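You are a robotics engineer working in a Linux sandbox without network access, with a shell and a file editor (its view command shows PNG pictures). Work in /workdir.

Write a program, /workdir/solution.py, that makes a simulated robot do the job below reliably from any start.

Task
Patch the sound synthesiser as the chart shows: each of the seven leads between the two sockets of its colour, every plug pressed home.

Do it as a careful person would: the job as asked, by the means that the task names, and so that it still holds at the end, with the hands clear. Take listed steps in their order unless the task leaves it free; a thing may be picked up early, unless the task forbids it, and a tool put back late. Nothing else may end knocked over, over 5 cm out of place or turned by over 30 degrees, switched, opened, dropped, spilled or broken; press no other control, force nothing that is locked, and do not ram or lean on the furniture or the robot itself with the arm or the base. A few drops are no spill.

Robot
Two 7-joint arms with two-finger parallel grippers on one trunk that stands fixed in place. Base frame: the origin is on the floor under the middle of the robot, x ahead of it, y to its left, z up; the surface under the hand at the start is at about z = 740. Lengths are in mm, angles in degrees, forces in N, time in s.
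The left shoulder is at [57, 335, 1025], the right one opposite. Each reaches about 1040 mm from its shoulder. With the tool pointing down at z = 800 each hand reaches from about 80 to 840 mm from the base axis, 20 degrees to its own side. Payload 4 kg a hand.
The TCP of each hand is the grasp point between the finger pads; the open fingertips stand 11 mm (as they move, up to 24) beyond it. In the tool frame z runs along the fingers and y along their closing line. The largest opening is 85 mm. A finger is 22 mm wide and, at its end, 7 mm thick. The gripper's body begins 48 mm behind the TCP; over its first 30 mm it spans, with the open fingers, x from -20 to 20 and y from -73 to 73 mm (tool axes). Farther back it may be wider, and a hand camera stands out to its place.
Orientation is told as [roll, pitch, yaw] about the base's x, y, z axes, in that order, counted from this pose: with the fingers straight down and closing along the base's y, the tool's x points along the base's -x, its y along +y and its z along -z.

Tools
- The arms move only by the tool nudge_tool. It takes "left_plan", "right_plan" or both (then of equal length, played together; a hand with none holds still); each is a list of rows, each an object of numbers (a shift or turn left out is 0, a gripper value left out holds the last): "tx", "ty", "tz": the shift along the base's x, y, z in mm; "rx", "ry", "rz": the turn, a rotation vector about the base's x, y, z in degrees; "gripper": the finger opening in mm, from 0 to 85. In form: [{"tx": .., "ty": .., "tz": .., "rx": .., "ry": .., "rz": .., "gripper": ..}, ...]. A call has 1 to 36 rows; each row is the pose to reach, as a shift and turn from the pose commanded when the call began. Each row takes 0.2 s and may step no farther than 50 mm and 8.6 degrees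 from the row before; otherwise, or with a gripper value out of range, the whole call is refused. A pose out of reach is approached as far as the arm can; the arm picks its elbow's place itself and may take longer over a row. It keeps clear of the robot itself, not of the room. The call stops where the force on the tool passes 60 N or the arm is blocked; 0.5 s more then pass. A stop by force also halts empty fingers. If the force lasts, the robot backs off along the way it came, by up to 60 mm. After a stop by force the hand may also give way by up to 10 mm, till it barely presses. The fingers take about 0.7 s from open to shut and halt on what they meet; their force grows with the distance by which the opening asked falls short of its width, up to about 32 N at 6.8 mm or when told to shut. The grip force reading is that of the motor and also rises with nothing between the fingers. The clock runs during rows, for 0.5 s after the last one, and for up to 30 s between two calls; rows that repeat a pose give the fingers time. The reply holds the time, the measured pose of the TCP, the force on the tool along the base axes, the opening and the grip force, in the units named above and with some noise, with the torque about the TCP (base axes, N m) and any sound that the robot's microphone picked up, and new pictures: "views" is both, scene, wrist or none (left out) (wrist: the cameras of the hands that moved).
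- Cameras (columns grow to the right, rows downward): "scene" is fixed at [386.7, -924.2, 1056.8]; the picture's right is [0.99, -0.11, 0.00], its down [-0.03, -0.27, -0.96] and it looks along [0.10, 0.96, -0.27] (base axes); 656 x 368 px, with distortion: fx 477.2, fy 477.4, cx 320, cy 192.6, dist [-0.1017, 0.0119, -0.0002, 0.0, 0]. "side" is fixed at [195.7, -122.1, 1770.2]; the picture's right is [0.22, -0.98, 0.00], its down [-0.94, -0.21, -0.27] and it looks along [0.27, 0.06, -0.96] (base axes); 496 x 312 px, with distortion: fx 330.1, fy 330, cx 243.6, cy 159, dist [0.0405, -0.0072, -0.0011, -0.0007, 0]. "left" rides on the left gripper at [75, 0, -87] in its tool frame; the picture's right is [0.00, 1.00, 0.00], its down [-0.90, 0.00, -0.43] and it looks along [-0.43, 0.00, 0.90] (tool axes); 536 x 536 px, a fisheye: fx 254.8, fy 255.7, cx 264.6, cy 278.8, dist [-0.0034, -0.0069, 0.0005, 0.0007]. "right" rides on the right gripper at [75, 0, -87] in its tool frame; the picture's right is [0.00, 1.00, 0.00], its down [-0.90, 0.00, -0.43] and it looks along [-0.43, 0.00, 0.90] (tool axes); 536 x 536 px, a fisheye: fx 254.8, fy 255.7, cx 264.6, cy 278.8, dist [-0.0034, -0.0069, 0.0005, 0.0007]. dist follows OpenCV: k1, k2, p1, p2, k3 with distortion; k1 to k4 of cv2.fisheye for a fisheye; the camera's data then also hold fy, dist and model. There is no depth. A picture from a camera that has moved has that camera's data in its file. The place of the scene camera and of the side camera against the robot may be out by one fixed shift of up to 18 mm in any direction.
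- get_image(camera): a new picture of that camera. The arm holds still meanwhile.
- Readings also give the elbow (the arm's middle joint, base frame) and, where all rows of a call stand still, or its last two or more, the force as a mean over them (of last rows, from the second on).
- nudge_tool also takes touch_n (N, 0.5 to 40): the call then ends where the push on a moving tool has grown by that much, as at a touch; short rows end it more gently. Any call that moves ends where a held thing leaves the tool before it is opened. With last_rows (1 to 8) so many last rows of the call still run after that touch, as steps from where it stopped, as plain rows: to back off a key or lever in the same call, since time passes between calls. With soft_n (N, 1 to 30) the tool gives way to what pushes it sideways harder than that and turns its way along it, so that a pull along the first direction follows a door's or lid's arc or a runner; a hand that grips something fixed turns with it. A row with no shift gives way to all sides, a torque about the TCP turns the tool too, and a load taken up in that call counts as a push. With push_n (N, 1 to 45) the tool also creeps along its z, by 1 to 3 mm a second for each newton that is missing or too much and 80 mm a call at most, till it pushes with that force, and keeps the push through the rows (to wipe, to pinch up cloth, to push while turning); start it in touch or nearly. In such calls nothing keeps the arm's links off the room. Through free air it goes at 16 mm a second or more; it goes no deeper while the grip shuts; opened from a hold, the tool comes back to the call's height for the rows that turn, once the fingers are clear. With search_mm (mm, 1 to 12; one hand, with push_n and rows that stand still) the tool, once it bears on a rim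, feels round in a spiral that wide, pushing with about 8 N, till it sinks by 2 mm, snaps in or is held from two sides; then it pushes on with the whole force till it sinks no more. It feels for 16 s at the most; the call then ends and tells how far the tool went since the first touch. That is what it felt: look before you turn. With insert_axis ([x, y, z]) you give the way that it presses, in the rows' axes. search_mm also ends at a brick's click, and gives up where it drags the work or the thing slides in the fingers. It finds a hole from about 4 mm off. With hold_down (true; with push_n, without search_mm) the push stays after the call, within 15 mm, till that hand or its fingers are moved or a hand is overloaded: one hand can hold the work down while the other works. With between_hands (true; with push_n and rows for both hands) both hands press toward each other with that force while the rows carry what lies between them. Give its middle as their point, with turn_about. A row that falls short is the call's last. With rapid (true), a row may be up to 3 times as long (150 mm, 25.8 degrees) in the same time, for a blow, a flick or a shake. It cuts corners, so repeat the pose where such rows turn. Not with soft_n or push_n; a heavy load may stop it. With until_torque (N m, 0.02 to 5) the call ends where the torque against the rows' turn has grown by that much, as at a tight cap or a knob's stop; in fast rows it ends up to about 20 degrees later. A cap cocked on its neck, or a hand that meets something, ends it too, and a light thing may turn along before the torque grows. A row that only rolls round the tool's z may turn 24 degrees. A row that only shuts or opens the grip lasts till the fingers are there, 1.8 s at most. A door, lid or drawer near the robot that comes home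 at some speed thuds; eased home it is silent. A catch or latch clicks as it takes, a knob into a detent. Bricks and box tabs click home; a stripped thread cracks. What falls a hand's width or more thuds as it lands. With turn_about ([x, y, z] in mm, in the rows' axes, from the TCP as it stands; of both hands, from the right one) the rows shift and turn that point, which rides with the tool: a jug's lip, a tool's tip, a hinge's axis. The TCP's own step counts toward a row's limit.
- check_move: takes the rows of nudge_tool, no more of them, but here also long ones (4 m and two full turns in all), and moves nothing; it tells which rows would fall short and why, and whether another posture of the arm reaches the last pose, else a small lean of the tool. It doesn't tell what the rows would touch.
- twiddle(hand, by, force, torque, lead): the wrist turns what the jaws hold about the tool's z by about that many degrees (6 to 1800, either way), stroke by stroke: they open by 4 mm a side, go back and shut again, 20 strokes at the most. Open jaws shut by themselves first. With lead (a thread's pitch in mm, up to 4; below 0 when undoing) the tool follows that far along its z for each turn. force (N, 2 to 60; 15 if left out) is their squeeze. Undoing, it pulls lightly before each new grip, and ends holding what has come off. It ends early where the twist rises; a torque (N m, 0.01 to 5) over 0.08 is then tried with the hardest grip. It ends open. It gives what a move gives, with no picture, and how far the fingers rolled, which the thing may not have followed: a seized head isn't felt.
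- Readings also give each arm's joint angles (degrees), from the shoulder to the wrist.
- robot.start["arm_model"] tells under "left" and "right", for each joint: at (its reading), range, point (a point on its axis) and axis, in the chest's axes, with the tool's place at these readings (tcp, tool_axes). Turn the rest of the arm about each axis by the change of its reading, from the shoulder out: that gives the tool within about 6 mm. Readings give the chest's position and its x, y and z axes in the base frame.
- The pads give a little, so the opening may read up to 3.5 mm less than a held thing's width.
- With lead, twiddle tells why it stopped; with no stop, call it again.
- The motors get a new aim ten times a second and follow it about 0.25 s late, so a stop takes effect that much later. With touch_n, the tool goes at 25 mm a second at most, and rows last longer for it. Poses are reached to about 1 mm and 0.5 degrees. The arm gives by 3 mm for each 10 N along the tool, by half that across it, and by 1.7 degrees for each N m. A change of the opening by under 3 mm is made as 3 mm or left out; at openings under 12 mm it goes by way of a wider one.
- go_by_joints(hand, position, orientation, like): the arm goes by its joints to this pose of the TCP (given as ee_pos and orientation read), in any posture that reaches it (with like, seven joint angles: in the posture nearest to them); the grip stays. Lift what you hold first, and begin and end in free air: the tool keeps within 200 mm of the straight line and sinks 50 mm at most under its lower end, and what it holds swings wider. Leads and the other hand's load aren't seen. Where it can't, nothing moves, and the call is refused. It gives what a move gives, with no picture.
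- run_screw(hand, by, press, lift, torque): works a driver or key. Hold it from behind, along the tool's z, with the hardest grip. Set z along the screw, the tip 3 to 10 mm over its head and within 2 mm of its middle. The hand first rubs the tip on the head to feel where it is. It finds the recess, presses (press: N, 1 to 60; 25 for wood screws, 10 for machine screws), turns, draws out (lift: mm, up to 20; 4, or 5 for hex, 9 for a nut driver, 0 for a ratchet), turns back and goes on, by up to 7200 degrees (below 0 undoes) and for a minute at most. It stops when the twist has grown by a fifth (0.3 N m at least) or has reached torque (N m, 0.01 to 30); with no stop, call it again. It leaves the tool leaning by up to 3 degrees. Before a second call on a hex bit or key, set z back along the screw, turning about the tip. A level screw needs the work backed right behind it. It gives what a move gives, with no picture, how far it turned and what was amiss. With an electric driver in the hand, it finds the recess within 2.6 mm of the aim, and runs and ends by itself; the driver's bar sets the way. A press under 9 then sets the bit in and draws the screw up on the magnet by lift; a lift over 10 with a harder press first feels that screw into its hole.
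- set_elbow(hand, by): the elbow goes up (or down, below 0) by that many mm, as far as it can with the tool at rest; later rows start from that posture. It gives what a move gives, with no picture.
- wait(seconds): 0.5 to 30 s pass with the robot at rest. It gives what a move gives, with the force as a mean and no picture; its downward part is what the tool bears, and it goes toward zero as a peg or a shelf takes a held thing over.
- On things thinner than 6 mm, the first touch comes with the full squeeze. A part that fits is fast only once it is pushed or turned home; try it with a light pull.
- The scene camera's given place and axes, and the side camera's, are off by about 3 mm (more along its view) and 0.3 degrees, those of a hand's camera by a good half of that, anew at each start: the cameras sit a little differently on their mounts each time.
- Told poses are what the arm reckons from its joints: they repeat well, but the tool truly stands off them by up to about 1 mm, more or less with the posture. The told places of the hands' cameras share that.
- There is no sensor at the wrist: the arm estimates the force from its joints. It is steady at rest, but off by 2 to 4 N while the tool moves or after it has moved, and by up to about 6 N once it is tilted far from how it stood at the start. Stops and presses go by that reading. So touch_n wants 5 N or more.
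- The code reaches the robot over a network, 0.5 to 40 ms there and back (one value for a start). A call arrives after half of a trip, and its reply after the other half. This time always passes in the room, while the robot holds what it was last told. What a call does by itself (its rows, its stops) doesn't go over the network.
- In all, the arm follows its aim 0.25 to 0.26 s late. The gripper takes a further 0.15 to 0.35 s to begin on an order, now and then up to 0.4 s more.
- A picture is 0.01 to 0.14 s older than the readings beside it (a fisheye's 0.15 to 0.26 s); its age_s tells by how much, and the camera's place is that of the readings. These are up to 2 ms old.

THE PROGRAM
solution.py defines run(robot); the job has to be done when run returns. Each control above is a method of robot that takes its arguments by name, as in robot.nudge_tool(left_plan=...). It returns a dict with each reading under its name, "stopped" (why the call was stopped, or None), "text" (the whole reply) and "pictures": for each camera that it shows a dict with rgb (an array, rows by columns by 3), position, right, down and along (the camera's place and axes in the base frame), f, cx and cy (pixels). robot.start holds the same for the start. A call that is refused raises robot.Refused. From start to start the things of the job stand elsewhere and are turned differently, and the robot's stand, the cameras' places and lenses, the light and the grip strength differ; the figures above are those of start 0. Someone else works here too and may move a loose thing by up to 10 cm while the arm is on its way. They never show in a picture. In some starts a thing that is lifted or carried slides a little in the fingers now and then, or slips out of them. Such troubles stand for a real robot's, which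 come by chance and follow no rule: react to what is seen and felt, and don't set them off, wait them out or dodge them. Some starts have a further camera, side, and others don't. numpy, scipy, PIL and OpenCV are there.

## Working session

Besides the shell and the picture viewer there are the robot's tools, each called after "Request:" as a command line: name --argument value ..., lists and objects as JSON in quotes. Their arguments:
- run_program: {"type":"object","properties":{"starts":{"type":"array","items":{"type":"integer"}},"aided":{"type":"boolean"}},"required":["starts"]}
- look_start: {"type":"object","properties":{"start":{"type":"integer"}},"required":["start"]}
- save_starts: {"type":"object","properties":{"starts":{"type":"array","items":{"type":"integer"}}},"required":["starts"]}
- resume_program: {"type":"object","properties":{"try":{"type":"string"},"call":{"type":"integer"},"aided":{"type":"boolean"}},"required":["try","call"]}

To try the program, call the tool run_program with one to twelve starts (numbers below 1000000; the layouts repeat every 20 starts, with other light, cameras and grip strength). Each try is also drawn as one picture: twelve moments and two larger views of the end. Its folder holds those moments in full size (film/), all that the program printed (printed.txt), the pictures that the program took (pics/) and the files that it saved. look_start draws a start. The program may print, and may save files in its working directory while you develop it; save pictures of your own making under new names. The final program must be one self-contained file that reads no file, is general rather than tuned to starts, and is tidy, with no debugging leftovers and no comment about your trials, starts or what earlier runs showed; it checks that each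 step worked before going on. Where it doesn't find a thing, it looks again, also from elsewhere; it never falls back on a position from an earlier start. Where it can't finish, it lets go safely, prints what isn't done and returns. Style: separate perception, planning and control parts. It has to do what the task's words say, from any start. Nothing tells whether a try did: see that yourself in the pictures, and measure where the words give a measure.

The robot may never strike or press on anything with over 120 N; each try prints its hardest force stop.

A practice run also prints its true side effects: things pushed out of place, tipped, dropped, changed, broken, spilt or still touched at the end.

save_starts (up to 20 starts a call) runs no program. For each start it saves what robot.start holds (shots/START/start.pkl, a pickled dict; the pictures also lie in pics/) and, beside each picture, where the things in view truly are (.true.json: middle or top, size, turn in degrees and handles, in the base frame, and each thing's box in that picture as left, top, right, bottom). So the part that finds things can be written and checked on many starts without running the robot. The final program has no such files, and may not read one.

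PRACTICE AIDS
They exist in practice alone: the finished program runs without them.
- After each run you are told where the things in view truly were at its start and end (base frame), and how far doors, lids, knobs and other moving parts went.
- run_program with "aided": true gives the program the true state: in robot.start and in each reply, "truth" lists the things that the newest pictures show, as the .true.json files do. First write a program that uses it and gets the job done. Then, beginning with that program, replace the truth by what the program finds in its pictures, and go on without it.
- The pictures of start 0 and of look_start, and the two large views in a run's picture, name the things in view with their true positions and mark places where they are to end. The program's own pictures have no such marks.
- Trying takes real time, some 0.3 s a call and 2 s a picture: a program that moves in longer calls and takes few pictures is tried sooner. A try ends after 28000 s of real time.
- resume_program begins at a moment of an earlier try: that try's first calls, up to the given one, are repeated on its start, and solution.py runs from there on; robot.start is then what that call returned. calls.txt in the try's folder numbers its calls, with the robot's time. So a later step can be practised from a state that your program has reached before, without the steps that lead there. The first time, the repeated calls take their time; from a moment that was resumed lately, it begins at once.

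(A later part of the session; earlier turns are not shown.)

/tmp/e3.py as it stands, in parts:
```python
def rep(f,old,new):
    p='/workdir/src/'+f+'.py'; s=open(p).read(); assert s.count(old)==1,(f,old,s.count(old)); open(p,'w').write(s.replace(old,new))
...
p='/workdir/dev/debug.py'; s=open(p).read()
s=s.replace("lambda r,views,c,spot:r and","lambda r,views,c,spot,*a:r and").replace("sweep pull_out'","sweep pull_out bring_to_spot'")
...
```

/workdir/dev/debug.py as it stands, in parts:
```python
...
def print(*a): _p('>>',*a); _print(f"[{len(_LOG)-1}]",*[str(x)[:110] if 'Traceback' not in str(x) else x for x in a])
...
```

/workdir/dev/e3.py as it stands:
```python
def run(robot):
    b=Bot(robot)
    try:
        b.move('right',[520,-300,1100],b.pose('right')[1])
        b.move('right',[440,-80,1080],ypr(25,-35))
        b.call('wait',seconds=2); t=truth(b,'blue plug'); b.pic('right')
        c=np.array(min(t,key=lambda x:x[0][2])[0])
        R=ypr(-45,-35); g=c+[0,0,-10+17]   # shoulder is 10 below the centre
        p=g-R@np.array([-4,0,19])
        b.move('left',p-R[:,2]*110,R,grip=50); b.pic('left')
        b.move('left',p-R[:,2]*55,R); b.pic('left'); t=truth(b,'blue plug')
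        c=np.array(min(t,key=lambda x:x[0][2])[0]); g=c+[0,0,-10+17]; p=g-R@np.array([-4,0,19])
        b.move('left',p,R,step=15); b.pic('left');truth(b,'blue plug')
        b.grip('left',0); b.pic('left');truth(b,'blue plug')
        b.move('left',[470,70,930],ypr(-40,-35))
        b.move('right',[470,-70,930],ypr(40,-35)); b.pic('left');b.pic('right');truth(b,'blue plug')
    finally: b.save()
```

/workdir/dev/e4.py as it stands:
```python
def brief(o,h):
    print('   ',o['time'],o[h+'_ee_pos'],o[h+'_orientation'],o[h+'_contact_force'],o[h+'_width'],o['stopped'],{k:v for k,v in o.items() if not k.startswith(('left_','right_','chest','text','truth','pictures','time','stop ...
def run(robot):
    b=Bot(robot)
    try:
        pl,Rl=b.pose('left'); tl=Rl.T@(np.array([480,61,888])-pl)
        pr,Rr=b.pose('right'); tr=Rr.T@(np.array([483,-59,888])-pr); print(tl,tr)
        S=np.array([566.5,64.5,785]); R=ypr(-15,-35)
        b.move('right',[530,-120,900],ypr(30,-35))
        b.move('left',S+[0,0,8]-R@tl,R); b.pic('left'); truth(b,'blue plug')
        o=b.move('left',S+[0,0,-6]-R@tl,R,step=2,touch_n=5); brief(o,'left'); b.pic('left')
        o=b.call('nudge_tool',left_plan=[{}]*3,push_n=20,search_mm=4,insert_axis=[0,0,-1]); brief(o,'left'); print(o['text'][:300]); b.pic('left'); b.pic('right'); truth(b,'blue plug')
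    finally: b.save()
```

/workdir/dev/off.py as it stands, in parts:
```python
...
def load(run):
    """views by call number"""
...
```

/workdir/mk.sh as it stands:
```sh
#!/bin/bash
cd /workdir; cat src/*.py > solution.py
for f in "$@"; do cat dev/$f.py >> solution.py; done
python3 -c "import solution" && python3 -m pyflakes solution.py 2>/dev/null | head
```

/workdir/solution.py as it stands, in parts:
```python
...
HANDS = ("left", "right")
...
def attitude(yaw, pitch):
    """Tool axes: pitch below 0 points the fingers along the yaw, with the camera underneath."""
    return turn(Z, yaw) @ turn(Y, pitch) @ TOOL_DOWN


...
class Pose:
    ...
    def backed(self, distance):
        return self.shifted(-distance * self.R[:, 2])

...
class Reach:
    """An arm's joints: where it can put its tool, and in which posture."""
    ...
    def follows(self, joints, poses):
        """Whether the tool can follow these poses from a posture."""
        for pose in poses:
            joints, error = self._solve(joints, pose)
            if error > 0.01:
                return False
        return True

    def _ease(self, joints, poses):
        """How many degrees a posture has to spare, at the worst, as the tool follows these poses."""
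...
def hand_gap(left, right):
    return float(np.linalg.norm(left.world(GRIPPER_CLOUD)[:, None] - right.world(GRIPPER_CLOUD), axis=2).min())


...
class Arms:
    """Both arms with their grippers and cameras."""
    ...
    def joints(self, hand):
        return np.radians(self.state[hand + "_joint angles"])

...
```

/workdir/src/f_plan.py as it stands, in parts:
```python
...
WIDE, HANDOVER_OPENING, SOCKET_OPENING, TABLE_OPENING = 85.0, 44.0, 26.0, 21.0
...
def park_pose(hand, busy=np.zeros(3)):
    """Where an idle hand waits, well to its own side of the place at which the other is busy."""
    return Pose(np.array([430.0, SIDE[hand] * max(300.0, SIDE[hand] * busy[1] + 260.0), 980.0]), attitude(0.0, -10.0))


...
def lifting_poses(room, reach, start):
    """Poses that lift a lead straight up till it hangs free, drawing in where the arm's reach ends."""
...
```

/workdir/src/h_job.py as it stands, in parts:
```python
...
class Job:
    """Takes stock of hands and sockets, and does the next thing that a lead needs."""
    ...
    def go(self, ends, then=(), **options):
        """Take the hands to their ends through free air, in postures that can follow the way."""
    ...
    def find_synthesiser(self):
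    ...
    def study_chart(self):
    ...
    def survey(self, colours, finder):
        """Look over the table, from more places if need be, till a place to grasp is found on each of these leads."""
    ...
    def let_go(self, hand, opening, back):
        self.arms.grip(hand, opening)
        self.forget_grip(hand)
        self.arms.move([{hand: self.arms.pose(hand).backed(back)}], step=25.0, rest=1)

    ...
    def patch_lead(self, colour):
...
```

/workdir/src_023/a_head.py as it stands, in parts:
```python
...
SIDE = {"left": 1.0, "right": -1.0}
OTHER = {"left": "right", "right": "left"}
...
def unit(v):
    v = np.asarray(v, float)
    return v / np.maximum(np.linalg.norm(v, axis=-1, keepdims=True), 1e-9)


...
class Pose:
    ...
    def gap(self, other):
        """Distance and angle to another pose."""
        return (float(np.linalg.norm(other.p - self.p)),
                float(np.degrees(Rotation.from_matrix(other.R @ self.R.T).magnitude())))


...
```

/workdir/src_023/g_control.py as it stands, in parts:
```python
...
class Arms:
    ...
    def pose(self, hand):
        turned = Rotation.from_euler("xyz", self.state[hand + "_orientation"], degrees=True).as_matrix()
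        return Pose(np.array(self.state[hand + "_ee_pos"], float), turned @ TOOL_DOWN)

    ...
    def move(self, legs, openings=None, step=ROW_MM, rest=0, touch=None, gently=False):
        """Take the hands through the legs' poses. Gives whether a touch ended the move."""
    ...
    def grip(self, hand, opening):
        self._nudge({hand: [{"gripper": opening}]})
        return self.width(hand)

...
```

```bash
cd /workdir; cat dev/drop.py; cat dev/debug.py; cat dev/mock.py | head -80
```

```text
# dev: let leads fall out of the hand
_pr=Job.present; _DROP={}
def _present(s,holder):
    n=_DROP[s.colour]=_DROP.get(s.colour,0)+1; r=_pr(s,holder)
    if (s.colour,n) in (('blue',1),('white',1)):
        _p('DROP',s.colour); s.arms.grip(holder,18.0); s.arms.grip(holder,0.0); raise Setback('dropped on purpose')
    return r
Job.present=_present
def _do(s):
    s.find_synthesiser(); s.study_chart(); s.survey(list(s.patch),lying_plugs)
    for c in ('blue','white'): s.patch_lead(c)
Job.do=_do
_S['most']=16; _S['tmax']=750


# ---- development only ----
import pickle as _pk, functools as _ft, traceback as _tb
np.set_printoptions(precision=1,suppress=True,linewidth=200)
_LOG=[]; _S={}
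class _Proxy:
    def __init__(s,r): s.r=r; s.start=r.start; s.Refused=r.Refused; _LOG.append(('start',{},r.start)); _S['o']=r.start
    def __getattr__(s,n):
        f=getattr(s.r,n)
        def g(**k):
            o=f(**k); _LOG.append((n,k,o))
            if 'truth' in o: _S['truth']=o['truth']
            if 'left_ee_pos' in o:
                _S['o']=o
                if o.get('heard') or (o['stopped'] and 'as much as was asked' not in o['stopped']): _p('  !',o.get('heard'),(o['stopped'] or '')[:150])
            return o
        return g
_TF=[]
def _p(*a): _TF.append(' '.join(map(str,(f"[{len(_LOG)-1}|{_S['o']['time']:.0f}]",)+a)))
_print=print
def print(*a): _p('>>',*a); _print(f"[{len(_LOG)-1}]",*[str(x)[:110] if 'Traceback' not in str(x) else x for x in a])
def _tr(colour,pt):
    t=[x for x in _S.get('truth',[]) if x['name']==colour+' plug']
    if not t: return ''
    x=min(t,key=lambda x:np.linalg.norm(np.array(x['centre'])-pt)); return f"err {pt-np.array(x['centre'])} tilt {x['tilt']}/{x['yaw']:.0f}"
def _wrapfn(name,show):
    f=globals()[name]
    def g(*a,**k):
        r=f(*a,**k); _p('  ',name,show(r,*a,**k)); return r
    globals()[name]=g
_wrapfn('hanging_plug',lambda r,views,c,spot,*a:r and f"{len(views)} {r.score:.2f} off {r.middle-spot} tilt {angle_between(r.axis,-Z):.0f} "+_tr(c,r.at(10)))
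_wrapfn('lying_stretches',lambda r,*a:' '.join(f'{p.middle} {p.score:.2f} {p.inset:.0f}' for p in r[:2]))
_wrapfn('swing',lambda r,*a:f"{r:.1f}")
_wrapfn('held_plug',lambda r,own,c,g:f"{r.score:.2f} {g.shoulder} {grip_slant(g):.1f} -> {r.shoulder} {grip_slant(r):.1f} "+_tr(c,own.tool.world(r.at(10))))
_wrapfn("standing_plug",lambda r,v,c,p,s:f"{c} {s} h {r and round(r,1)}")
def _landed(r,g,c,f):
    j=_S['job']; h=[h for h in j.grips if j.grips[h] is g][0]; t=j.arms.pose(h)
    return f"landed {(_S['mouth'][2]-t.world(g.tip)[2]):.1f} [{f:.1f}] "+_tr(j.colour,t.world(g.at(10)))
_wrapfn('moved_along_sight',_landed)
def _wrapm(cls,name,show=None):
    f=getattr(cls,name)
    def g(s,*a,**k):
        if cls is Job: _S['job']=s
        if not show: _p(name,s.colour,*[x for x in a if isinstance(x,(str,tuple))])
        r=f(s,*a,**k)
        if show: _p('  ',name,show(s,r,*a,**k))
        return r
    setattr(cls,name,g)
_wrapfn('air_grasps',lambda r,reach,plug,holder:f"gap {hand_gap(r[0],holder):.0f} rpy {Rotation.from_matrix(r[0].R@TOOL_DOWN.T).as_euler('xyz',degrees=True).round()}")
_wrapfn('cord_near',lambda r,*a:r)
for _n in 'survey pick_up hand_over put_down plug_in unplug inspect press_afresh sweep pull_out bring_to_spot'.split(): _wrapm(Job,_n)
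_wrapm(Job,'close_on',lambda s,r,h,p:f"{h} w {s.arms.width(h)} f {s.arms.state[h+'_grasp_force']} {s.grips[h].shoulder} {grip_slant(s.grips[h]):.0f} at {p.middle}")
def _aim(s,r,h,so): _S['mouth']=r; return f"{r-s.room.socket(so)}"
_wrapm(Job,'aim',_aim)
def _ent(s,r,h,so,yaw):
    t=s.arms.pose(h); _S['level']=upright(s.grips[h],_S['mouth']+PIN*Z,yaw); d=(t.p-_S['level'].p)@turn(Z,yaw); return f"True fwd/left/z {d} F {s.arms.state[h+'_contact_force']} "+_tr(s.colour,t.world(s.grips[h].at(10)))
_wrapm(Job,'enter',_ent)
for _n in ('press','feel_round'): _wrapm(Arms,_n,lambda s,r,h,f,search=None:f"{f} {r.p-_S.get('level',r).p} {s.snaps>_S.get('sn',0)}"+str(_S.update(sn=s.snaps) or ''))
_wrapm(Arms,'take_posture',lambda s,r,h,j:f"{h} {np.degrees(s.joints(h)).round().astype(int)}")
_ns=Job.next_step
_STATES={}
def _plain(x):
    if isinstance(x,Pose): return ('Pose',x.p,x.R)
    if isinstance(x,Plug): return ('Plug',x.shoulder,x.axis,x.score,x.inset)
    if isinstance(x,dict): return {k:_plain(v) for k,v in x.items()}
    if isinstance(x,list): return [_plain(v) for v in x]
    return set(x) if isinstance(x,set) else x
def _next(s):
    _STATES[len(_LOG)-1]=_plain(dict(job={k:v for k,v in s.__dict__.items() if k not in('arms','room','reaches')},room=s.room.__dict__,arms=dict(mounts=s.arms.mounts,snaps=s.arms.snaps,pops=s.arms.pops)))
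    if sum('>>' in x for x in _TF)>=_S.get('most',14) or _S['o']['time']>_S.get('tmax',1400): raise RuntimeError('dev abort')
    _ns(s)
Job.next_step=_next
_run=run
def run(robot):
    try: _run(_Proxy(robot))
    except RuntimeError as e: print(str(e))
    except Exception: print(_tb.format_exc())
    finally:
        for n,k,o in _LOG:
            for p in o.get('pictures',{}).values(): p['rgb']=cv2.imencode('.png',np.asarray(p['rgb']))[1]
        open('trace.txt','w').write('\n'.join(_TF)+'\n')
        _pk.dump(_STATES,open('states.pkl','wb'))
        _pk.dump(_LOG,open('log.pkl','wb'))
exec(open('dev/off.py').read())
import collections
np.set_printoptions(precision=0)
LAY=json.load(open('dev/layouts.json'))
PATCH={'red': [(0, 0), (1, 0)], 'yellow': [(1, 1), (2, 0)], 'orange': [(2, 1), (3, 0)], 'blue': [(0, 1), (3, 1)], 'purple': [(3, 2), (4, 0)], 'green': [(1, 2), (4, 1)], 'white': [(4, 2), (5, 0)]}
_hp=hang_pose
class Mock:
    class Refused(Exception): pass
    def __init__(s,i):
        s.start=pickle.load(open(f'shots/{i}/start.pkl','rb')); s.i=i
        s.R={h:Reach(h,s.start['arm_model'][h],np.array(s.start['chest position'])) for h in HANDS}
        s.q={h:np.radians(s.start[h+'_joint angles']) for h in HANDS}; s.w=dict.fromkeys(HANDS,85.); s.t=0; s.notes=[]; s.where=''; s.n=0; s.gbj=[]; s.cmd={h:tpose(s.start,h) for h in HANDS}
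        s.mingap=(1e9,'')
    def state(s):
        o=dict(stopped=None,time=s.t)
        for h in HANDS:
            T=s.cmd[h]; o[h+'_ee_pos']=T.p.tolist(); o[h+'_orientation']=Rotation.from_matrix(T.R@TOOL_DOWN.T).as_euler('xyz',degrees=True).tolist()
            o[h+'_joint angles']=np.degrees(s.q[h]).tolist(); o[h+'_width']=s.w[h]; o[h+'_contact_force']=[0,0,0]
        return o
    def links(s,h):
        T,P,A=s.R[h]._chain(s.q[h]); f=np.linspace(0,1,7)[:,None]
        return np.r_[P[1]+f*(P[3]-P[1]),P[3]+f*(P[5]-P[3]),P[5]+f*(T.world(-130*Z)-P[5])]
    def nudge_tool(s,**k):
        s.n+=1; st=dict(s.cmd); N=0
        hs=[h for h in HANDS if h+'_plan' in k]; N=len(k[hs[0]+'_plan'])
        for j in range(N):
            for h in hs:
                r=k[h+'_plan'][j]
                T=Pose(st[h].p+[r.get(a,0) for a in('tx','ty','tz')],Rotation.from_rotvec([r.get(a,0) for a in('rx','ry','rz')],degrees=True).as_matrix()@st[h].R)
                d,a=s.cmd[h].gap(T); assert d<50 and a<8.6,(d,a)
                s.q[h],e=s.R[h]._solve(s.q[h],T); s.cmd[h]=T
                if e>0.03: s.notes.append(f'{s.where} {h} short {e:.2f} {T.p} {np.degrees(s.q[h])}'); s.cmd[h]=s.R[h]._chain(s.q[h])[0]
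                if 'gripper' in r: s.w[h]=r['gripper'] or 11.2
                c=s.job.room.clearance(T) if s.job.room.panel else 99
                if c<(-1 if s.where.startswith(('plug_in','pick_up')) else 5): s.notes.append(f'{s.where} {h} clearance {c:.0f} {T.p}')
            g=min(np.linalg.norm(s.links('left')[:,None]-s.links('right'),axis=2).min()-100,hand_gap(**s.cmd))
            if g<s.mingap[0]: s.mingap=(g,s.where)
        s.t+=0.2*N+0.5
        return s.state()
    def wait(s,seconds):
        s.t+=seconds; return s.state()
    def go_by_joints(s,hand,position,orientation,like):
        q,e=s.R[hand]._solve(np.radians(like),s.cmd[hand]); s.t+=2
        dev=max(s.R[hand]._chain(s.q[hand]+f*(q-s.q[hand]))[0].gap(s.cmd[hand])[0] for f in (.25,.5,.75))
        s.gbj.append(f"{s.where}:{hand[0]}:{dev:.0f}"); s.q[hand]=q
        if e>0.02: s.notes.append(f'{s.where} gbj fails')
        return s.state()
def lay(L,c):
    for x in L['plugs'][c]:
        if c in('purple','white'): yield Plug(np.array(x[:3]),np.array(x[3:]),1.); continue
        a=np.cross(Z,x[3:]); centre=np.array(x[:3])-10*np.array(x[3:]); y=L['plugs'][c][0][1]-L['panel'][1]
        if abs(y)>130 and a[1]*y>0: a=-a
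        yield Plug(centre+10*a,a,1.)
def sim(i):
    L=LAY[str(i)]; m=Mock(i); job=Job(m); m.job=job; g=globals()
    job.room.panel=panel_pose(*L['panel']); ch=chart_pose(*L['chart']) if i!=9 else chart_pose(*job.room.panel.world((171,-87,-45)),-10,27)
    class V: position=np.zeros(3)
    Arms.look=lambda s,h:V
    g['find_chart']=lambda *a:ch; g['read_chart']=lambda *a:PATCH
    g['lying_plugs']=lambda v,c,around,reach,least=0:[p for p in lay(L,c) if reach>300 or np.linalg.norm(p.middle-around)<reach]
    g['clutter_beside']=lambda *a:0
    g['hanging_plug']=lambda v,c,around:Plug(around+([-5,5,-16] if len(v)==1 else [0,0,-13]),unit([-.27,0,-1]) if any(fit_to_insert(x) for x in job.grips.values()) else -Z,1.); g['swing']=lambda *a:0.
    g['held_plug']=lambda o,c,gs,other=None:Plug(gs.shoulder,gs.axis,1.)
    g['standing_plug']=lambda *a:0.
    Job.panel_in=lambda s,v:s.room.panel
    def ent(s,h,so,yaw):
        s.cramped.add(so); s.arms.move([{h:upright(s.grips[h],s.room.socket(so)+6*Z,yaw)}]); return s.arms.pose(h).shifted(8*Z)
    Job.enter=ent
    def press(s,h,f,search=None):
        s.move([{h:s.pose(h).shifted(-6*Z)}]); s.snaps+=1; return s.pose(h)
    Arms.press=press
    g['hang_pose']=lambda a,b,c,d:_hp(a,b,c,int(os.environ.get('AT',0)))
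    for n in 'study_chart survey pick_up hand_over put_down plug_in unplug inspect finish'.split():
        def mk(n,f):
            def w(*a):
                m.where=n+'/'+(job.colour or '')[:3]; return f(*a)
            return w
        setattr(job,n,mk(n,getattr(job,n)))
    job.find_synthesiser=lambda:None
    try: job.do(); job.finish()
```

```bash
cd /workdir; cp -r src src_026; head -4 /tmp/e3.py > /tmp/e4.py; cat >> /tmp/e4.py <<'EOF'
rep('f_plan','(0.0, 40.0, 20.0)[attempt % 3]','(0.0, 30.0, -20.0)[attempt % 3]')
rep('f_plan','slack = 22.0 + grip.inset + 50.0','slack = 22.0 + 50.0')
rep('f_plan','def look_at_hanging','''def cord_release_pose(hand, pose, holder):
    """Where a hand lets go of the cord that runs up to it from the holder: slack, and well beside the holder."""
    return Pose(holder.p + 0.85 * pose.gap(holder)[0] * unit((0.2, SIDE[hand], 0.45)), pose.R)


def look_at_hanging''')
rep('h_job','''    def present(self, holder):''','''    def give_up_cord(self, hand):
        """Let go of the cord above the plug that the other hand has taken; that hand then lifts the lead clear."""
        arms, holder = self.arms, OTHER[hand]
        held = arms.pose(holder)
        arms.move([{hand: cord_release_pose(hand, arms.pose(hand), held)}], step=25.0)
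        self.let_go(hand, WIDE, 60.0)
        lifting = [{holder: pose} for pose in lifting_poses(self.room, self.reaches[holder], held)]
        arms.move([{hand: park_pose(hand, held.p)}] + lifting, step=34.0)

    def present(self, holder):''')
rep('h_job','''        if receiver in self.grips:
            self.go({**ends, receiver: release_pose''','''        if receiver in self.grips and self.grips[receiver].inset:
            self.give_up_cord(receiver)
        elif receiver in self.grips:
            self.go({**ends, receiver: release_pose''')
EOF
python3 /tmp/e4.py
cat > dev/cord.py <<'EOF'

# dev: first pick of each lead by its cord
_pu=Job.pick_up
def _pick(s):
    if s.picks==0: s.picks=2
    return _pu(s)
Job.pick_up=_pick
def _do(s):
    s.find_synthesiser(); s.study_chart(); s.survey(list(s.patch),lying_plugs)
    for c in ('red','green','white'): s.patch_lead(c)
Job.do=_do
_S['most']=10; _S['tmax']=650
EOF
./mk.sh debug cord; python3 dev/mock.py 3 12 | cut -c1-100; for a in 1 2; do AT=$a python3 dev/mock.py 3 12 7| cut -c1-140; done
```

```text
3 t 511 calls 246 seated 14 gap 86 hand_over/whi gbj hand_over/red:l:7 hand_over/red:l:3 plug_in/red
12 t 527 calls 254 seated 14 gap 78 plug_in/blu gbj study_chart/:l:11 study_chart/:r:11 hand_over/ye
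3 t 503 calls 243 seated 14 gap 69 hand_over/whi gbj hand_over/red:l:15 hand_over/yel:r:11 hand_over/ora:r:8 hand_over/blu:r:2 hand_over/blu
12 t 523 calls 251 seated 14 gap 69 hand_over/yel gbj study_chart/:l:11 study_chart/:r:11 plug_in/red:r:4 hand_over/yel:r:3 hand_over/ora:r:
7 t 501 calls 244 seated 14 gap 69 hand_over/yel gbj study_chart/:l:108 study_chart/:r:18 hand_over/red:l:1 hand_over/yel:r:2 hand_over/ora:
3 t 516 calls 248 seated 14 gap 76 hand_over/yel gbj hand_over/red:l:7 hand_over/red:l:7 hand_over/yel:r:3 hand_over/ora:r:6 hand_over/blu:r
12 t 518 calls 249 seated 14 gap 76 hand_over/ora gbj study_chart/:l:11 study_chart/:r:11 hand_over/yel:r:8 hand_over/ora:r:19 hand_over/ora
7 t 509 calls 246 seated 14 gap 76 hand_over/blu gbj study_chart/:l:108 study_chart/:r:18 hand_over/red:l:2 hand_over/yel:r:3 hand_over/ora:
```

Request:
run_program --starts '[10,11,14,15]' --aided true

```text
start 10: the program ran to its end; ended at 328 s after 243 calls; force stops 0; side effects: none; picture: runs/027_start10/film.png
truly, at the start (base frame, mm): red patch lead middle [561.0, 314.0, 742.0]; red plug middle [543.0, 212.0, 746.0], turned -179.0 degrees; red plug middle [585.0, 213.0, 746.0], turned 1.0 degrees; yellow patch lead middle [388.0, -408.0, 742.0]; yellow plug middle [413.0, -306.0, 746.0], turned 154.0 degrees; yellow plug middle [450.0, -325.0, 746.0], turned 154.0 degrees; green patch lead middle [370.0, 208.0, 742.0]; green plug middle [293.0, 138.0, 746.0], turned -37.0 degrees; green plug middle [327.0, 113.0, 746.0], turned -37.0 degrees; blue patch lead middle [545.0, -433.0, 742.0]; blue plug middle [512.0, -334.0, 746.0], turned 6.0 degrees; blue plug middle [554.0, -329.0, 746.0], turned 6.0 degrees; orange patch lead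 middle [321.0, -141.0, 742.0]; orange plug middle [291.0, -41.0, 746.0], turned -175.0 degrees; orange plug middle [333.0, -38.0, 746.0], turned -175.0 degrees; purple patch lead middle [411.0, 254.0, 744.0]
truly, at the end (base frame, mm): red patch lead middle [555.0, 61.0, 863.0]; red plug middle [503.0, 74.0, 795.0], turned -25.0 degrees; red plug middle [503.0, 20.0, 795.0], turned 24.0 degrees; yellow patch lead middle [388.0, -408.0, 742.0]; yellow plug middle [413.0, -306.0, 746.0], turned 154.0 degrees; yellow plug middle [450.0, -325.0, 746.0], turned 153.0 degrees; green patch lead middle [504.0, -53.0, 825.0]; green plug middle [435.0, 20.0, 795.0], turned -51.0 degrees; green plug middle [470.0, -142.0, 795.0], turned 28.0 degrees; blue patch lead middle [545.0, -433.0, 742.0]; blue plug middle [512.0, -334.0, 746.0], turned 6.0 degrees; blue plug middle [554.0, -329.0, 746.0], turned 6.0 degrees; orange patch lead middle [321.0, -141.0, 742.0]; orange plug middle [291.0, -41.0, 746.0], turned -175.0 degrees; orange plug middle [333.0, -38.0, 746.0], turned -175.0 degrees; purple patch lead middle [415.0, 256.0, 742.0]
[243] Not patched: yellow, orange, blue, purple

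start 11: the program ran to its end; ended at 387 s after 292 calls; force stops 0; side effects: none; picture: runs/027_start11/film.png
truly, at the start (base frame, mm): red patch lead middle [666.0, 269.0, 742.0]; red plug middle [606.0, 184.0, 746.0], turned 156.0 degrees; red plug middle [644.0, 167.0, 746.0], turned -24.0 degrees; yellow patch lead middle [462.0, -390.0, 742.0]; yellow plug middle [402.0, -304.0, 746.0], turned -157.0 degrees; yellow plug middle [440.0, -288.0, 746.0], turned -167.0 degrees; green patch lead middle [371.0, 301.0, 743.0]; green plug middle [329.0, 206.0, 746.0], turned -13.0 degrees; green plug middle [370.0, 197.0, 746.0], turned 104.0 degrees; blue patch lead middle [417.0, -266.0, 746.0]; blue plug middle [393.0, -165.0, 746.0], turned -2.0 degrees; blue plug middle [435.0, -166.0, 746.0], turned 177.0 degrees; orange patch lead middle [397.0, -172.0, 742.0]; orange plug middle [388.0, -68.0, 746.0], turned 174.0 degrees; orange plug middle [429.0, -73.0, 746.0], turned 174.0 degrees; purple patch lead middle [358.0, 174.0, 742.0]
truly, at the end (base frame, mm): red patch lead middle [611.0, 32.0, 806.0]; red plug middle [565.0, 71.0, 795.0], turned 150.0 degrees; red plug middle [563.0, 17.0, 795.0], turned 33.0 degrees; yellow patch lead middle [461.0, -389.0, 742.0]; yellow plug middle [402.0, -303.0, 746.0], turned -157.0 degrees; yellow plug middle [439.0, -287.0, 746.0], turned 23.0 degrees; green patch lead middle [559.0, -64.0, 819.0]; green plug middle [496.0, 19.0, 795.0], turned -125.0 degrees; green plug middle [524.0, -144.0, 795.0], turned 42.0 degrees; blue patch lead middle [415.0, -262.0, 746.0]; blue plug middle [393.0, -159.0, 746.0], turned -5.0 degrees; blue plug middle [435.0, -163.0, 746.0], turned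 179.0 degrees; orange patch lead middle [397.0, -172.0, 742.0]; orange plug middle [388.0, -68.0, 746.0], turned 173.0 degrees; orange plug middle [429.0, -72.0, 746.0], turned -8.0 degrees; purple patch lead middle [358.0, 174.0, 742.0]
[163] green lead: the plug has shifted in the fingers
[249] white lead: the right hand fell short by 40 mm and 1 degrees
[292] Not patched: yellow, orange, blue, purple

start 14: the program ran to its end; ended at 412 s after 301 calls; force stops 0; side effects: none; picture: runs/027_start14/film.png
truly, at the start (base frame, mm): red patch lead middle [710.0, 207.0, 742.0]; red plug middle [696.0, 103.0, 746.0], turned -176.0 degrees; red plug middle [738.0, 106.0, 746.0], turned 4.0 degrees; yellow patch lead middle [498.0, -451.0, 742.0]; yellow plug middle [467.0, -351.0, 746.0], turned -175.0 degrees; yellow plug middle [509.0, -347.0, 746.0], turned -175.0 degrees; green patch lead middle [445.0, 317.0, 744.0]; green plug middle [409.0, 218.0, 746.0], turned -8.0 degrees; green plug middle [451.0, 214.0, 746.0], turned 0.0 degrees; blue patch lead middle [626.0, -442.0, 742.0]; blue plug middle [622.0, -338.0, 746.0], turned -10.0 degrees; blue plug middle [663.0, -345.0, 746.0], turned -9.0 degrees; orange patch lead middle [413.0, -227.0, 742.0]; orange plug middle [346.0, -147.0, 746.0], turned -152.0 degrees; orange plug middle [383.0, -127.0, 746.0], turned -152.0 degrees; purple patch lead middle [480.0, 261.0, 742.0]
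truly, at the end (base frame, mm): red patch lead middle [641.0, 8.0, 817.0]; red plug middle [587.0, 36.0, 795.0], turned -49.0 degrees; red plug middle [583.0, -18.0, 795.0], turned 34.0 degrees; yellow patch lead middle [495.0, -452.0, 742.0]; yellow plug middle [458.0, -352.0, 746.0], turned 12.0 degrees; yellow plug middle [496.0, -350.0, 746.0], turned -167.0 degrees; green patch lead middle [572.0, -82.0, 848.0]; green plug middle [516.0, -12.0, 795.0], turned -46.0 degrees; green plug middle [537.0, -177.0, 795.0], turned 52.0 degrees; blue patch lead middle [626.0, -442.0, 742.0]; blue plug middle [622.0, -338.0, 746.0], turned -10.0 degrees; blue plug middle [663.0, -345.0, 746.0], turned -9.0 degrees; orange patch lead middle [412.0, -228.0, 742.0]; orange plug middle [346.0, -147.0, 746.0], turned -152.0 degrees; orange plug middle [383.0, -127.0, 746.0], turned -154.0 degrees; purple patch lead middle [480.0, 261.0, 742.0]
[207] white lead: the right hand fell short by 67 mm and 0 degrees
[209] white lead: the right hand fell short by 64 mm and 1 degrees
[216] white lead: the right hand fell short by 67 mm and 0 degrees
[248] white lead: the plug moved as it was taken
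[301] Not patched: yellow, orange, blue, purple

start 15: the program ran to its end; ended at 342 s after 246 calls; force stops 0; side effects: none; picture: runs/027_start15/film.png
truly, at the start (base frame, mm): red patch lead middle [572.0, 337.0, 744.0]; red plug middle [601.0, 237.0, 746.0], turned 30.0 degrees; red plug middle [642.0, 259.0, 746.0], turned 33.0 degrees; yellow patch lead middle [492.0, -375.0, 742.0]; yellow plug middle [518.0, -274.0, 746.0], turned 156.0 degrees; yellow plug middle [553.0, -291.0, 746.0], turned 154.0 degrees; green patch lead middle [473.0, 359.0, 742.0]; green plug middle [417.0, 272.0, 746.0], turned -21.0 degrees; green plug middle [456.0, 256.0, 746.0], turned -21.0 degrees; blue patch lead middle [665.0, -328.0, 742.0]; blue plug middle [665.0, -224.0, 746.0], turned -12.0 degrees; blue plug middle [706.0, -232.0, 746.0], turned -12.0 degrees; orange patch lead middle [433.0, -117.0, 742.0]; orange plug middle [391.0, -21.0, 746.0], turned -168.0 degrees; orange plug middle [432.0, -13.0, 746.0], turned -168.0 degrees; purple patch lead middle [577.0, 355.0, 743.0]
truly, at the end (base frame, mm): red patch lead middle [614.0, 163.0, 862.0]; red plug middle [579.0, 154.0, 795.0], turned 21.0 degrees; red plug middle [581.0, 100.0, 795.0], turned 35.0 degrees; yellow patch lead middle [493.0, -375.0, 742.0]; yellow plug middle [519.0, -275.0, 746.0], turned 156.0 degrees; yellow plug middle [553.0, -291.0, 746.0], turned 153.0 degrees; green patch lead middle [562.0, 18.0, 817.0]; green plug middle [513.0, 98.0, 795.0], turned 169.0 degrees; green plug middle [551.0, -63.0, 795.0], turned 47.0 degrees; blue patch lead middle [665.0, -328.0, 742.0]; blue plug middle [665.0, -224.0, 746.0], turned -12.0 degrees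; blue plug middle [706.0, -232.0, 746.0], turned -12.0 degrees; orange patch lead middle [431.0, -117.0, 742.0]; orange plug middle [391.0, -21.0, 746.0], turned -168.0 degrees; orange plug middle [432.0, -12.0, 746.0], turned -172.0 degrees; purple patch lead middle [557.0, 371.0, 743.0]
[18] red lead: it has slipped out of the fingers
[176] white lead: the plug moved as it was taken
[246] Not patched: yellow, orange, blue, purple
```

```bash
cd /workdir; grep -n "" runs/027_start14/trace.txt | sed -n '/pick_up white/,$p' | cut -c1-170 | head -70; echo; grep -n "" runs/027_start11/trace.txt | sed -n '/pick_up white/,$p' | cut -c1-170 | head -30; grep -h '  ! ' runs/027_start*/trace.txt | grep -v snap | cut -c1-170
```

```text
117:[183|241] pick_up white
118:[185|244]    lying_stretches [ 435.4 -319.7  741.6] 0.99 64 [ 393.4 -335.7  741.6] 0.98 65
119:[189|250]    close_on right w 2.9 f 29.7 [14.  -0.  22.7] 90 at [ 393.4 -335.7  741.6]
120:[190|253] hand_over white right
121:[194|261]    hanging_plug 1 0.79 off [-22.4  -1.1  -6.5] tilt 13 
122:[194|261]    swing 2.6
123:[198|265]    hanging_plug 1 0.76 off [-22.6   1.3  -7.7] tilt 6 
124:[198|265]    swing 0.3
125:[202|268]    hanging_plug 1 0.78 off [-30.9  -8.   -8.1] tilt 4 
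126:[202|268]    swing 0.2
127:[202|268]    hanging_plug 2 0.82 off [-17.6 -14.9 -19.7] tilt 3 
128:[202|268]    air_grasps gap 97 rpy [ -3. -37. -34.]
129:[204|272]    close_on left w 11.2 f 29.5 [ 9.7 -0.  32.4] 35 at [ 435.7 -282.2  855.3]
130:[205|272]    held_plug 0.79 [ 9.7 -0.  32.4] 35.3 -> [ 9.8  0.2 33.5] 33.3 
131:[205|272] hand_over white left
132:[207|276] >> white lead: the right hand fell short by 67 mm and 0 degrees
133:[207|276] hand_over white left
134:[209|281] >> white lead: the right hand fell short by 64 mm and 1 degrees
135:[209|281] hand_over white left
136:[211|285] put_down white
137:[216|296] >> white lead: the right hand fell short by 67 mm and 0 degrees
138:[216|296] pick_up white
139:[216|296] survey white
140:[219|298]    lying_stretches [497.2 294.6 741.6] 0.64 110 [455.2 256.6 741.6] 0.63 110
141:[219|298]    lying_stretches [ 428.9 -347.6  741.6] 0.97 64 [ 440.9 -399.6  741.6] 0.88 92
142:[221|303]    lying_stretches [ 428.9 -347.6  741.6] 0.99 66 [ 408.9 -343.6  741.6] 0.94 47
143:[225|309]    close_on right w 2.9 f 29.7 [14.7 -0.  22.8] 90 at [ 438.9 -399.6  741.6]
144:[226|313] hand_over white right
145:[231|322]    hanging_plug 1 0.86 off [-14.2 -76.1   5.4] tilt 9 
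146:[231|322]    swing 2.6
147:[235|325]    hanging_plug 1 0.87 off [-15.1 -72.7   5.8] tilt 10 
148:[235|325]    swing 0.1
149:[239|328]    hanging_plug 1 0.69 off [-52.6  14.   -3.9] tilt 9 
150:[239|328]    swing 2.0
151:[243|332]    hanging_plug 1 0.70 off [-51.6  13.9  -3.4] tilt 11 
152:[243|332]    swing 0.0
153:[243|332]    hanging_plug 2 0.84 off [-25.3 -28.4  28.4] tilt 13 
154:[243|332]    air_grasps gap 46 rpy [-16. -35. -69.]
155:[245|338]    close_on left w 11.2 f 30.3 [ 9.7 -0.  32.2] 36 at [ 428.1 -295.7  903.4]
156:[246|338]    held_plug 0.75 [ 9.7 -0.  32.2] 36.2 -> [10.4  0.2 34.6] 33.2 
157:[248|340] >> white lead: the plug moved as it was taken
158:[248|340] hand_over white right
159:[252|345]    hanging_plug 1 0.80 off [-26.2 -53.3   6.8] tilt 16 
160:[252|345]    swing 2.6
161:[256|349]    hanging_plug 1 0.81 off [-26.7 -50.    6. ] tilt 16 
162:[256|349]    swing 0.3
163:[260|352]    hanging_plug 1 0.70 off [-64.2   7.8   4.4] tilt 8 
164:[260|352]    swing 0.4
165:[260|352]    hanging_plug 2 0.81 off [-35.1  -8.1  29.6] tilt 15 
166:[260|352]    air_grasps gap 48 rpy [-18. -37. -67.]
167:[262|357]    close_on left w 11.2 f 30.1 [ 9.4 -0.  32.2] 35 at [ 418.3 -245.3  904.6]
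168:[263|357]    held_plug 0.79 [ 9.4 -0.  32.2] 34.9 -> [ 9.9 -0.2 33. ] 34.9 
169:[263|357] hand_over white left
170:[271|372]    hanging_plug 1 0.73 off [-29.5 -16.6  -0.2] tilt 1 
171:[271|372]    swing 0.2
172:[275|376]    hanging_plug 1 0.79 off [-29.7 -16.2   1.1] tilt 4 
173:[275|376]    swing 0.3
174:[275|376]    hanging_plug 2 0.75 off [-29.4 -16.4  -0.2] tilt 1 
175:[275|376]    air_grasps gap 94 rpy [ -0. -36.  36.]
176:[277|380]    close_on right w 11.2 f 29.5 [ 9.4 -0.  32.6] 37 at [424.   26.3 874.8]
177:[278|380]    held_plug 0.66 [ 9.4 -0.  32.6] 36.8 -> [ 9.1 -0.1 32.2] 36.8 
178:[278|380] plug_in white right (5, 0)
179:[280|384]    held_plug 0.70 [ 9.4 -0.  32.6] 36.8 -> [ 8.9 -0.5 32.8] 34.5 
180:[280|384]    cord_near 0.0
181:[280|384]    aim [-1.   2.3  0.4]
182:[282|387]    enter True fwd/left/z [ 0.3 -0.3 -7. ] F [-0.8, -1.7, 9.2] 
183:[283|390]   ! snap 
184:[284|390]    press 21.0 [ -0.6  -0.3 -13.7] True
185:[287|393]    standing_plug white (5, 0) h 0.0
186:[287|393] plug_in white left (4, 2)

144:[212|276] pick_up white
145:[214|280]    lying_stretches [ 325.4 -345.   741.6] 1.00 65 [ 281.4 -335.   741.6] 0.99 67
146:[218|286]    close_on right w 1.2 f 32.0 [14.3  0.  25. ] 93 at [ 281.4 -335.   741.6]
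147:[219|289] pick_up white
148:[219|289] survey white
149:[220|293]   ! thud, thud 
150:[222|293]    lying_stretches [331.2 169.3 741.6] 0.68 110 [337.2 193.3 741.6] 0.68 110
151:[222|293]    lying_stretches [ 286.2 -443.1  741.6] 0.98 67 [ 292.2 -423.1  741.6] 0.92 46
152:[224|298]    lying_stretches [ 288.2 -439.1  741.6] 1.00 65 [ 346.2 -453.1  741.6] 0.98 61
153:[228|305]    close_on right w 2.4 f 31.8 [14.6 -0.  23.8] 89 at [ 288.2 -439.1  741.6]
154:[229|308] hand_over white right
155:[234|317]    hanging_plug 1 0.77 off [-18.8  -1.7  -0.3] tilt 11 
156:[234|317]    swing 2.1
157:[238|320]    hanging_plug 1 0.75 off [-18.2  -1.   -2.1] tilt 11 
158:[238|320]    swing 0.3
159:[242|323]    hanging_plug 1 0.80 off [-23.   -6.8  -3.3] tilt 4 
160:[242|323]    swing 0.5
161:[242|323]    hanging_plug 2 0.79 off [-14.9 -11.   -8.7] tilt 12 
162:[242|323]    air_grasps gap 111 rpy [-14. -35. -70.]
163:[244|328]    close_on left w 11.2 f 31.4 [ 9.7 -0.  31.8] 40 at [ 420.6 -244.7  866.3]
164:[245|328]    held_plug 0.76 [ 9.7 -0.  31.8] 40.1 -> [ 9.7 -0.4 31.8] 39.9 
165:[245|328] hand_over white left
166:[247|332]   ! thud 
167:[249|334] >> white lead: the right hand fell short by 40 mm and 1 degrees
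168:[249|334] hand_over white left
169:[253|341]    hanging_plug 1 0.66 off [-18.2  -7.2  -3.2] tilt 11 
170:[253|341]    swing 4.3
171:[257|344]    hanging_plug 1 0.69 off [-19.3  -8.1  -3.3] tilt 10 
172:[257|344]    swing 0.0
173:[261|347]    hanging_plug 1 0.87 off [-21.  -15.1   1.8] tilt 11 
[39|56]   ! thud 
[167|224]   ! thud, thud 
[41|58]   ! thud 
[120|162]   ! thud 
[169|222]   ! pop 
[220|293]   ! thud, thud 
[247|332]   ! thud 
[31|50]   ! thud 
[120|163]   ! thud 
[19|42]   ! thud 
[114|169]   ! thud 
[193|276]   ! thud 
```

```bash
cd /workdir; cat > /tmp/q.py <<'EOF'
import pickle,sys,numpy as np
L=pickle.load(open(f'runs/{sys.argv[1]}/log.pkl','rb'))
for i in map(int,sys.argv[2:]):
    n,k,o=L[i]
    print(i,n,[(h,len(v),{a:round(b) for a,b in v[-1].items()}) for h,v in k.items() if h.endswith('plan')])
    if 'left_ee_pos' in o:
        for h in('left','right'): print('  ',h,o[h+'_ee_pos'],o[h+'_orientation'],o[h+'_joint angles'])
        print('  ',[l for l in o['text'].split('\n') if 'short' in l or 'limit' in l or 'reach' in l][:3])
EOF
python3 /tmp/q.py 027_start14 204 206 207 | cut -c1-330;  python3 /tmp/q.py 027_start11 246 248 | cut -c1-330
```

```text
204 nudge_tool [('left_plan', 1, {'gripper': 0})]
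   left [427.1, -274.4, 873.8] [-2.7, -37.5, -34.0] [35.7, 61.0, -60.9, 84.6, 96.7, 58.8, 90.1]
   right [415.3, -313.5, 1141.8] [0.1, -14.9, 49.7] [-53.7, 54.6, -130.5, 90.6, 50.1, 107.0, 168.0]
   []
206 nudge_tool [('right_plan', 10, {'tx': 53, 'ty': -168, 'tz': -175, 'rx': 0, 'ry': 0, 'rz': 0})]
   left [427.1, -274.4, 873.8] [-2.7, -37.5, -34.0] [35.7, 61.0, -60.9, 84.6, 96.7, 58.8, 90.1]
   right [453.5, -435.2, 1013.0] [0.1, -14.9, 49.7] [-56.6, 80.9, -136.0, 99.4, 69.8, 117.6, 175.3]
   ['right hand out of reach, approached as far as the arm can: row 8 (row 8: joint 6, 7 at its end (1 is at the shoulder); short by 18.0 mm and 0.0 degrees)']
207 nudge_tool [('right_plan', 8, {'tx': -38, 'ty': 122, 'tz': 129, 'rx': 0, 'ry': 0, 'rz': 0})]
   left [427.1, -274.4, 873.7] [-2.7, -37.5, -34.0] [35.7, 61.0, -60.8, 84.6, 96.7, 58.8, 90.1]
   right [414.9, -313.7, 1142.2] [0.2, -14.8, 49.6] [-52.6, 55.4, -131.6, 90.5, 50.9, 108.4, 166.8]
   []
246 nudge_tool [('right_plan', 10, {'tx': 65, 'ty': -154, 'tz': -168, 'rx': 0, 'ry': 0, 'rz': 0})]
   left [422.0, -232.4, 884.5] [-13.7, -35.1, -69.6] [10.5, 79.7, -92.5, 85.5, 82.8, 56.0, 156.6]
   right [461.8, -432.6, 973.8] [0.1, -15.0, 50.2] [-55.4, 86.3, -135.0, 103.0, 74.1, 117.4, 175.3]
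   []
248 nudge_tool [('right_plan', 4, {'tx': -10, 'ty': -12, 'tz': 58, 'rx': 0, 'ry': 0, 'rz': 0})]
   left [421.9, -232.4, 884.3] [-13.7, -35.1, -69.6] [10.5, 79.7, -92.5, 85.6, 82.8, 56.0, 156.6]
   right [457.7, -435.8, 994.1] [-0.3, -15.2, 49.9] [-56.1, 83.9, -136.2, 101.6, 72.3, 117.8, 175.1]
   ['right hand out of reach, approached as far as the arm can: row 2 (row 2: joint 6, 7 at its end (1 is at the shoulder); short by 21.0 mm and 0.0 degrees)']
```

```bash
cd /workdir; head -4 /tmp/e3.py > /tmp/e4.py; cat >> /tmp/e4.py <<'EOF'
rep('f_plan','unit((0.2, SIDE[hand], 0.45)), pose.R)','unit((0.2, SIDE[hand], 0.2)), attitude(-SIDE[hand] * 15.0, -15.0))')
rep('h_job','''        arms.move([{hand: cord_release_pose(hand, arms.pose(hand), held)}], step=25.0)
''','''        self.go({hand: cord_release_pose(hand, arms.pose(hand), held)}, step=25.0)
''')
EOF
python3 /tmp/e4.py
cat > /tmp/q2.py <<'EOF'
import sys; sys.path.insert(0,'/workdir')
from solution import *
import pickle,glob
for d in sorted(glob.glob('runs/027_start*')):
    L=pickle.load(open(d+'/log.pkl','rb')); st=L[0][2]
    R={h:Reach(h,st['arm_model'][h],np.array(st['chest position'])) for h in HANDS}
    class RB: start=st
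    A=Arms(RB)
    for i,(n,k,o) in enumerate(L):
        if 'left_ee_pos' not in o: continue
        w={h:o[h+'_width'] for h in HANDS}
        for h in HANDS:
            if 1<w[h]<5 and 9<w[OTHER[h]]<13 and len(k.get(OTHER[h]+'_plan',[]))==1:
                A.state=o; e=cord_release_pose(h,A.pose(h),A.pose(OTHER[h]))
                steps=A.steps([{h:e},{h:e.backed(60)},{h:park_pose(h,A.pose(OTHER[h]).p)}],25)
                P=[s[h] for s in steps]
                print(d[-7:],i,h,e.p.round(),R[h].follows(A.joints(h),P),round(R[h]._ease(A.joints(h),P)),round(min(hand_gap(p,A.pose(OTHER[h])) for p in P)))
EOF
./mk.sh; python3 /tmp/q2.py
```

```text
start10 36 left [425. 353. 922.] True 29 106
start10 101 left [416. 316. 922.] True 26 80
start10 197 right [ 410. -471.  911.] True 17 59
start11 38 left [454. 340. 915.] True 26 99
start11 117 left [452. 337. 918.] True 24 97
start11 244 right [ 465. -448.  927.] True 17 98
start14 28 left [470. 298. 919.] True 25 92
start14 117 left [469. 305. 917.] True 24 94
start14 204 right [ 471. -496.  918.] True 16 89
start14 245 right [ 462. -443.  953.] True 26 46
start14 262 right [ 453. -392.  954.] True 27 49
start15 46 left [463. 320. 928.] True 27 40
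start15 111 left [480. 421. 919.] True 22 102
start15 173 right [ 476. -399.  916.] True 26 95
start15 190 right [ 472. -357.  917.] True 22 86
```

```bash
cd /workdir; sed -n '/pick_up green/,/pick_up white/p' runs/027_start11/trace.txt | cut -c1-150 | grep -v -e swing -e hanging_plug
```

```text
[84|115] pick_up green
[86|119]    lying_stretches [342.9 269.4 741.6] 0.64 62 [394.9 287.4 741.6] 0.48 90
[90|125]    close_on left w 2.8 f 31.8 [14.4  0.  22.9] 90 at [342.9 269.4 741.6]
[91|128] hand_over green left
[115|153]    air_grasps gap 109 rpy [  4. -39.  34.]
[117|158]    close_on right w 11.2 f 31.2 [ 9.8  0.  32.5] 35 at [416.  120.  854.4]
[118|158]    held_plug 0.88 [ 9.8  0.  32.5] 35.1 -> [ 9.5 -0.1 32. ] 35.3 err [-1.5 -1.4  1. ] tilt 3/59
[118|158] hand_over green right
[120|162]   ! thud 
[134|180]    air_grasps gap 125 rpy [-11. -35. -66.]
[136|185]    close_on left w 11.2 f 32.3 [10.6 -0.  30.9] 46 at [ 441.8 -227.6  864.7]
[137|185]    held_plug 0.82 [10.6 -0.  30.9] 45.8 -> [10.7 -0.2 31. ] 46.0 err [ 0.3 -1.1 -0.3] tilt 16/-159
[137|185] plug_in green right (4, 1)
[139|189]    held_plug 0.91 [ 9.8  0.  32.5] 35.1 -> [ 9.5 -0.1 32.1] 35.1 err [-1.5 -0.5  1.1] tilt 2/41
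[139|189]    cord_near 0.0
[139|189]    aim [1.1 0.  0.4]
[141|192]    moved_along_sight landed 0.5 [1.5] err [-1.7 -0.2  0.3] tilt 2/41
[143|192]    held_plug 0.90 [ 8.9 -0.1 33.5] 35.1 -> [ 8.8  0.1 33.3] 35.1 err [ 0.  -0.3 -0. ] tilt 2/41
[143|192]    cord_near 0.0
[143|192]    aim [1.2 0.7 0.2]
[145|196]    enter True fwd/left/z [ 0.2  0.  -7.7] F [1.1, 1.3, 6.7] err [-0.3  0.2 -0.1] tilt 2/41
[146|198]   ! snap 
[147|199]    press 21.0 [ -0.7   0.1 -13.8] True
[150|201]    standing_plug green (4, 1) h 0.5
[150|201] plug_in green left (1, 2)
[152|204]    held_plug 0.81 [10.6 -0.  30.9] 45.8 -> [10.9 -0.2 30.9] 46.5 err [ 1.  -0.3 -0.6] tilt 3/-106
[152|204]    cord_near 0.0
[152|204]    aim [1.4 1.  0.7]
[156|208]    moved_along_sight landed 0.6 [1.5] err [ 1.9 -0.9 -0.5] tilt 6/-105
[158|209]    held_plug 0.78 [10.3 -0.2 32.3] 46.5 -> [10.4  0.  32.1] 47.5 err [ 2.4 -1.2 -0.7] tilt 6/-105
[158|209]    cord_near 0.0
[158|209]    aim [2.2 0.9 0.7]
[161|213]    moved_along_sight landed 1.1 [-3.0] err [ 3.1 -0.8 -1. ] tilt 7/-105
[163|214]    held_plug 0.75 [11.5  0.1 29.3] 47.5 -> [11.6 -0.1 29.2] 48.0 err [ 0.3 -0.2  0.4] tilt 7/-105
[163|214] >> green lead: the plug has shifted in the fingers
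[163|214] unplug green right (4, 1)
[165|217]    standing_plug green (4, 1) h 0.5
[168|221]    close_on right w 11.2 f 31.7 [10.  -0.  32.8] 35 at [ 523.2 -144.6  797.9]
[168|221] pull_out green right (4, 1)
[169|222]   ! pop 
[170|224] hand_over green right
[185|242]    air_grasps gap 154 rpy [-34. -42. -35.]
[187|246]    close_on left w 11.2 f 31.7 [ 9.  0. 32.] 35 at [ 438.8 -232.4  874.2]
[188|246]    held_plug 0.75 [ 9.  0. 32.] 34.7 -> [ 8.2  0.6 30.7] 35.2 err [ 0.9  0.3 -0.3] tilt 26/-170
[188|246] plug_in green right (4, 1)
[190|250]    held_plug 0.89 [10.  -0.  32.8] 35.2 -> [ 9.8  0.  32.6] 35.0 err [-1.5 -0.8  0.3] tilt 0/42
[190|250]    cord_near 0.0
[190|250]    aim [ 0.7  0.7 -0.2]
[192|253]    moved_along_sight landed -0.1 [1.5] err [-0.9 -0.2  0.2] tilt 0/42
[194|254]    held_plug 0.94 [ 9.2 -0.  34. ] 35.0 -> [ 8.9 -0.2 33.8] 34.2 err [-0.2  0.6 -0.3] tilt 0/42
[194|254]    cord_near 0.0
[194|254]    aim [0.8 0.5 0.1]
[196|257]    enter True fwd/left/z [ 0.5 -0.1 -7.8] F [1.6, -0.6, 6.5] err [-0.3 -0.1 -0.2] tilt 1/42
[197|259]   ! snap 
[198|260]    press 21.0 [ -0.    0.1 -13.9] True
[201|263]    standing_plug green (4, 1) h 0.5
[201|263] plug_in green left (1, 2)
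[203|265]    held_plug 0.79 [ 9.  0. 32.] 34.7 -> [ 8.7 -0.2 31.6] 34.7 err [ 0.4 -0.4 -0.1] tilt 3/-125
[203|265]    cord_near 0.0
[203|265]    aim [1.9 0.6 0.2]
[207|270]    enter True fwd/left/z [ 0.9  0.2 -7.7] F [0.3, -3.6, 3.5] err [-0.2 -0.4 -1. ] tilt 3/-125
[208|272]   ! snap 
[209|273]    press 21.0 [ -0.1   0.3 -14.3] True
[212|276]    standing_plug green (1, 2) h 1.0
[212|276] pick_up white
```

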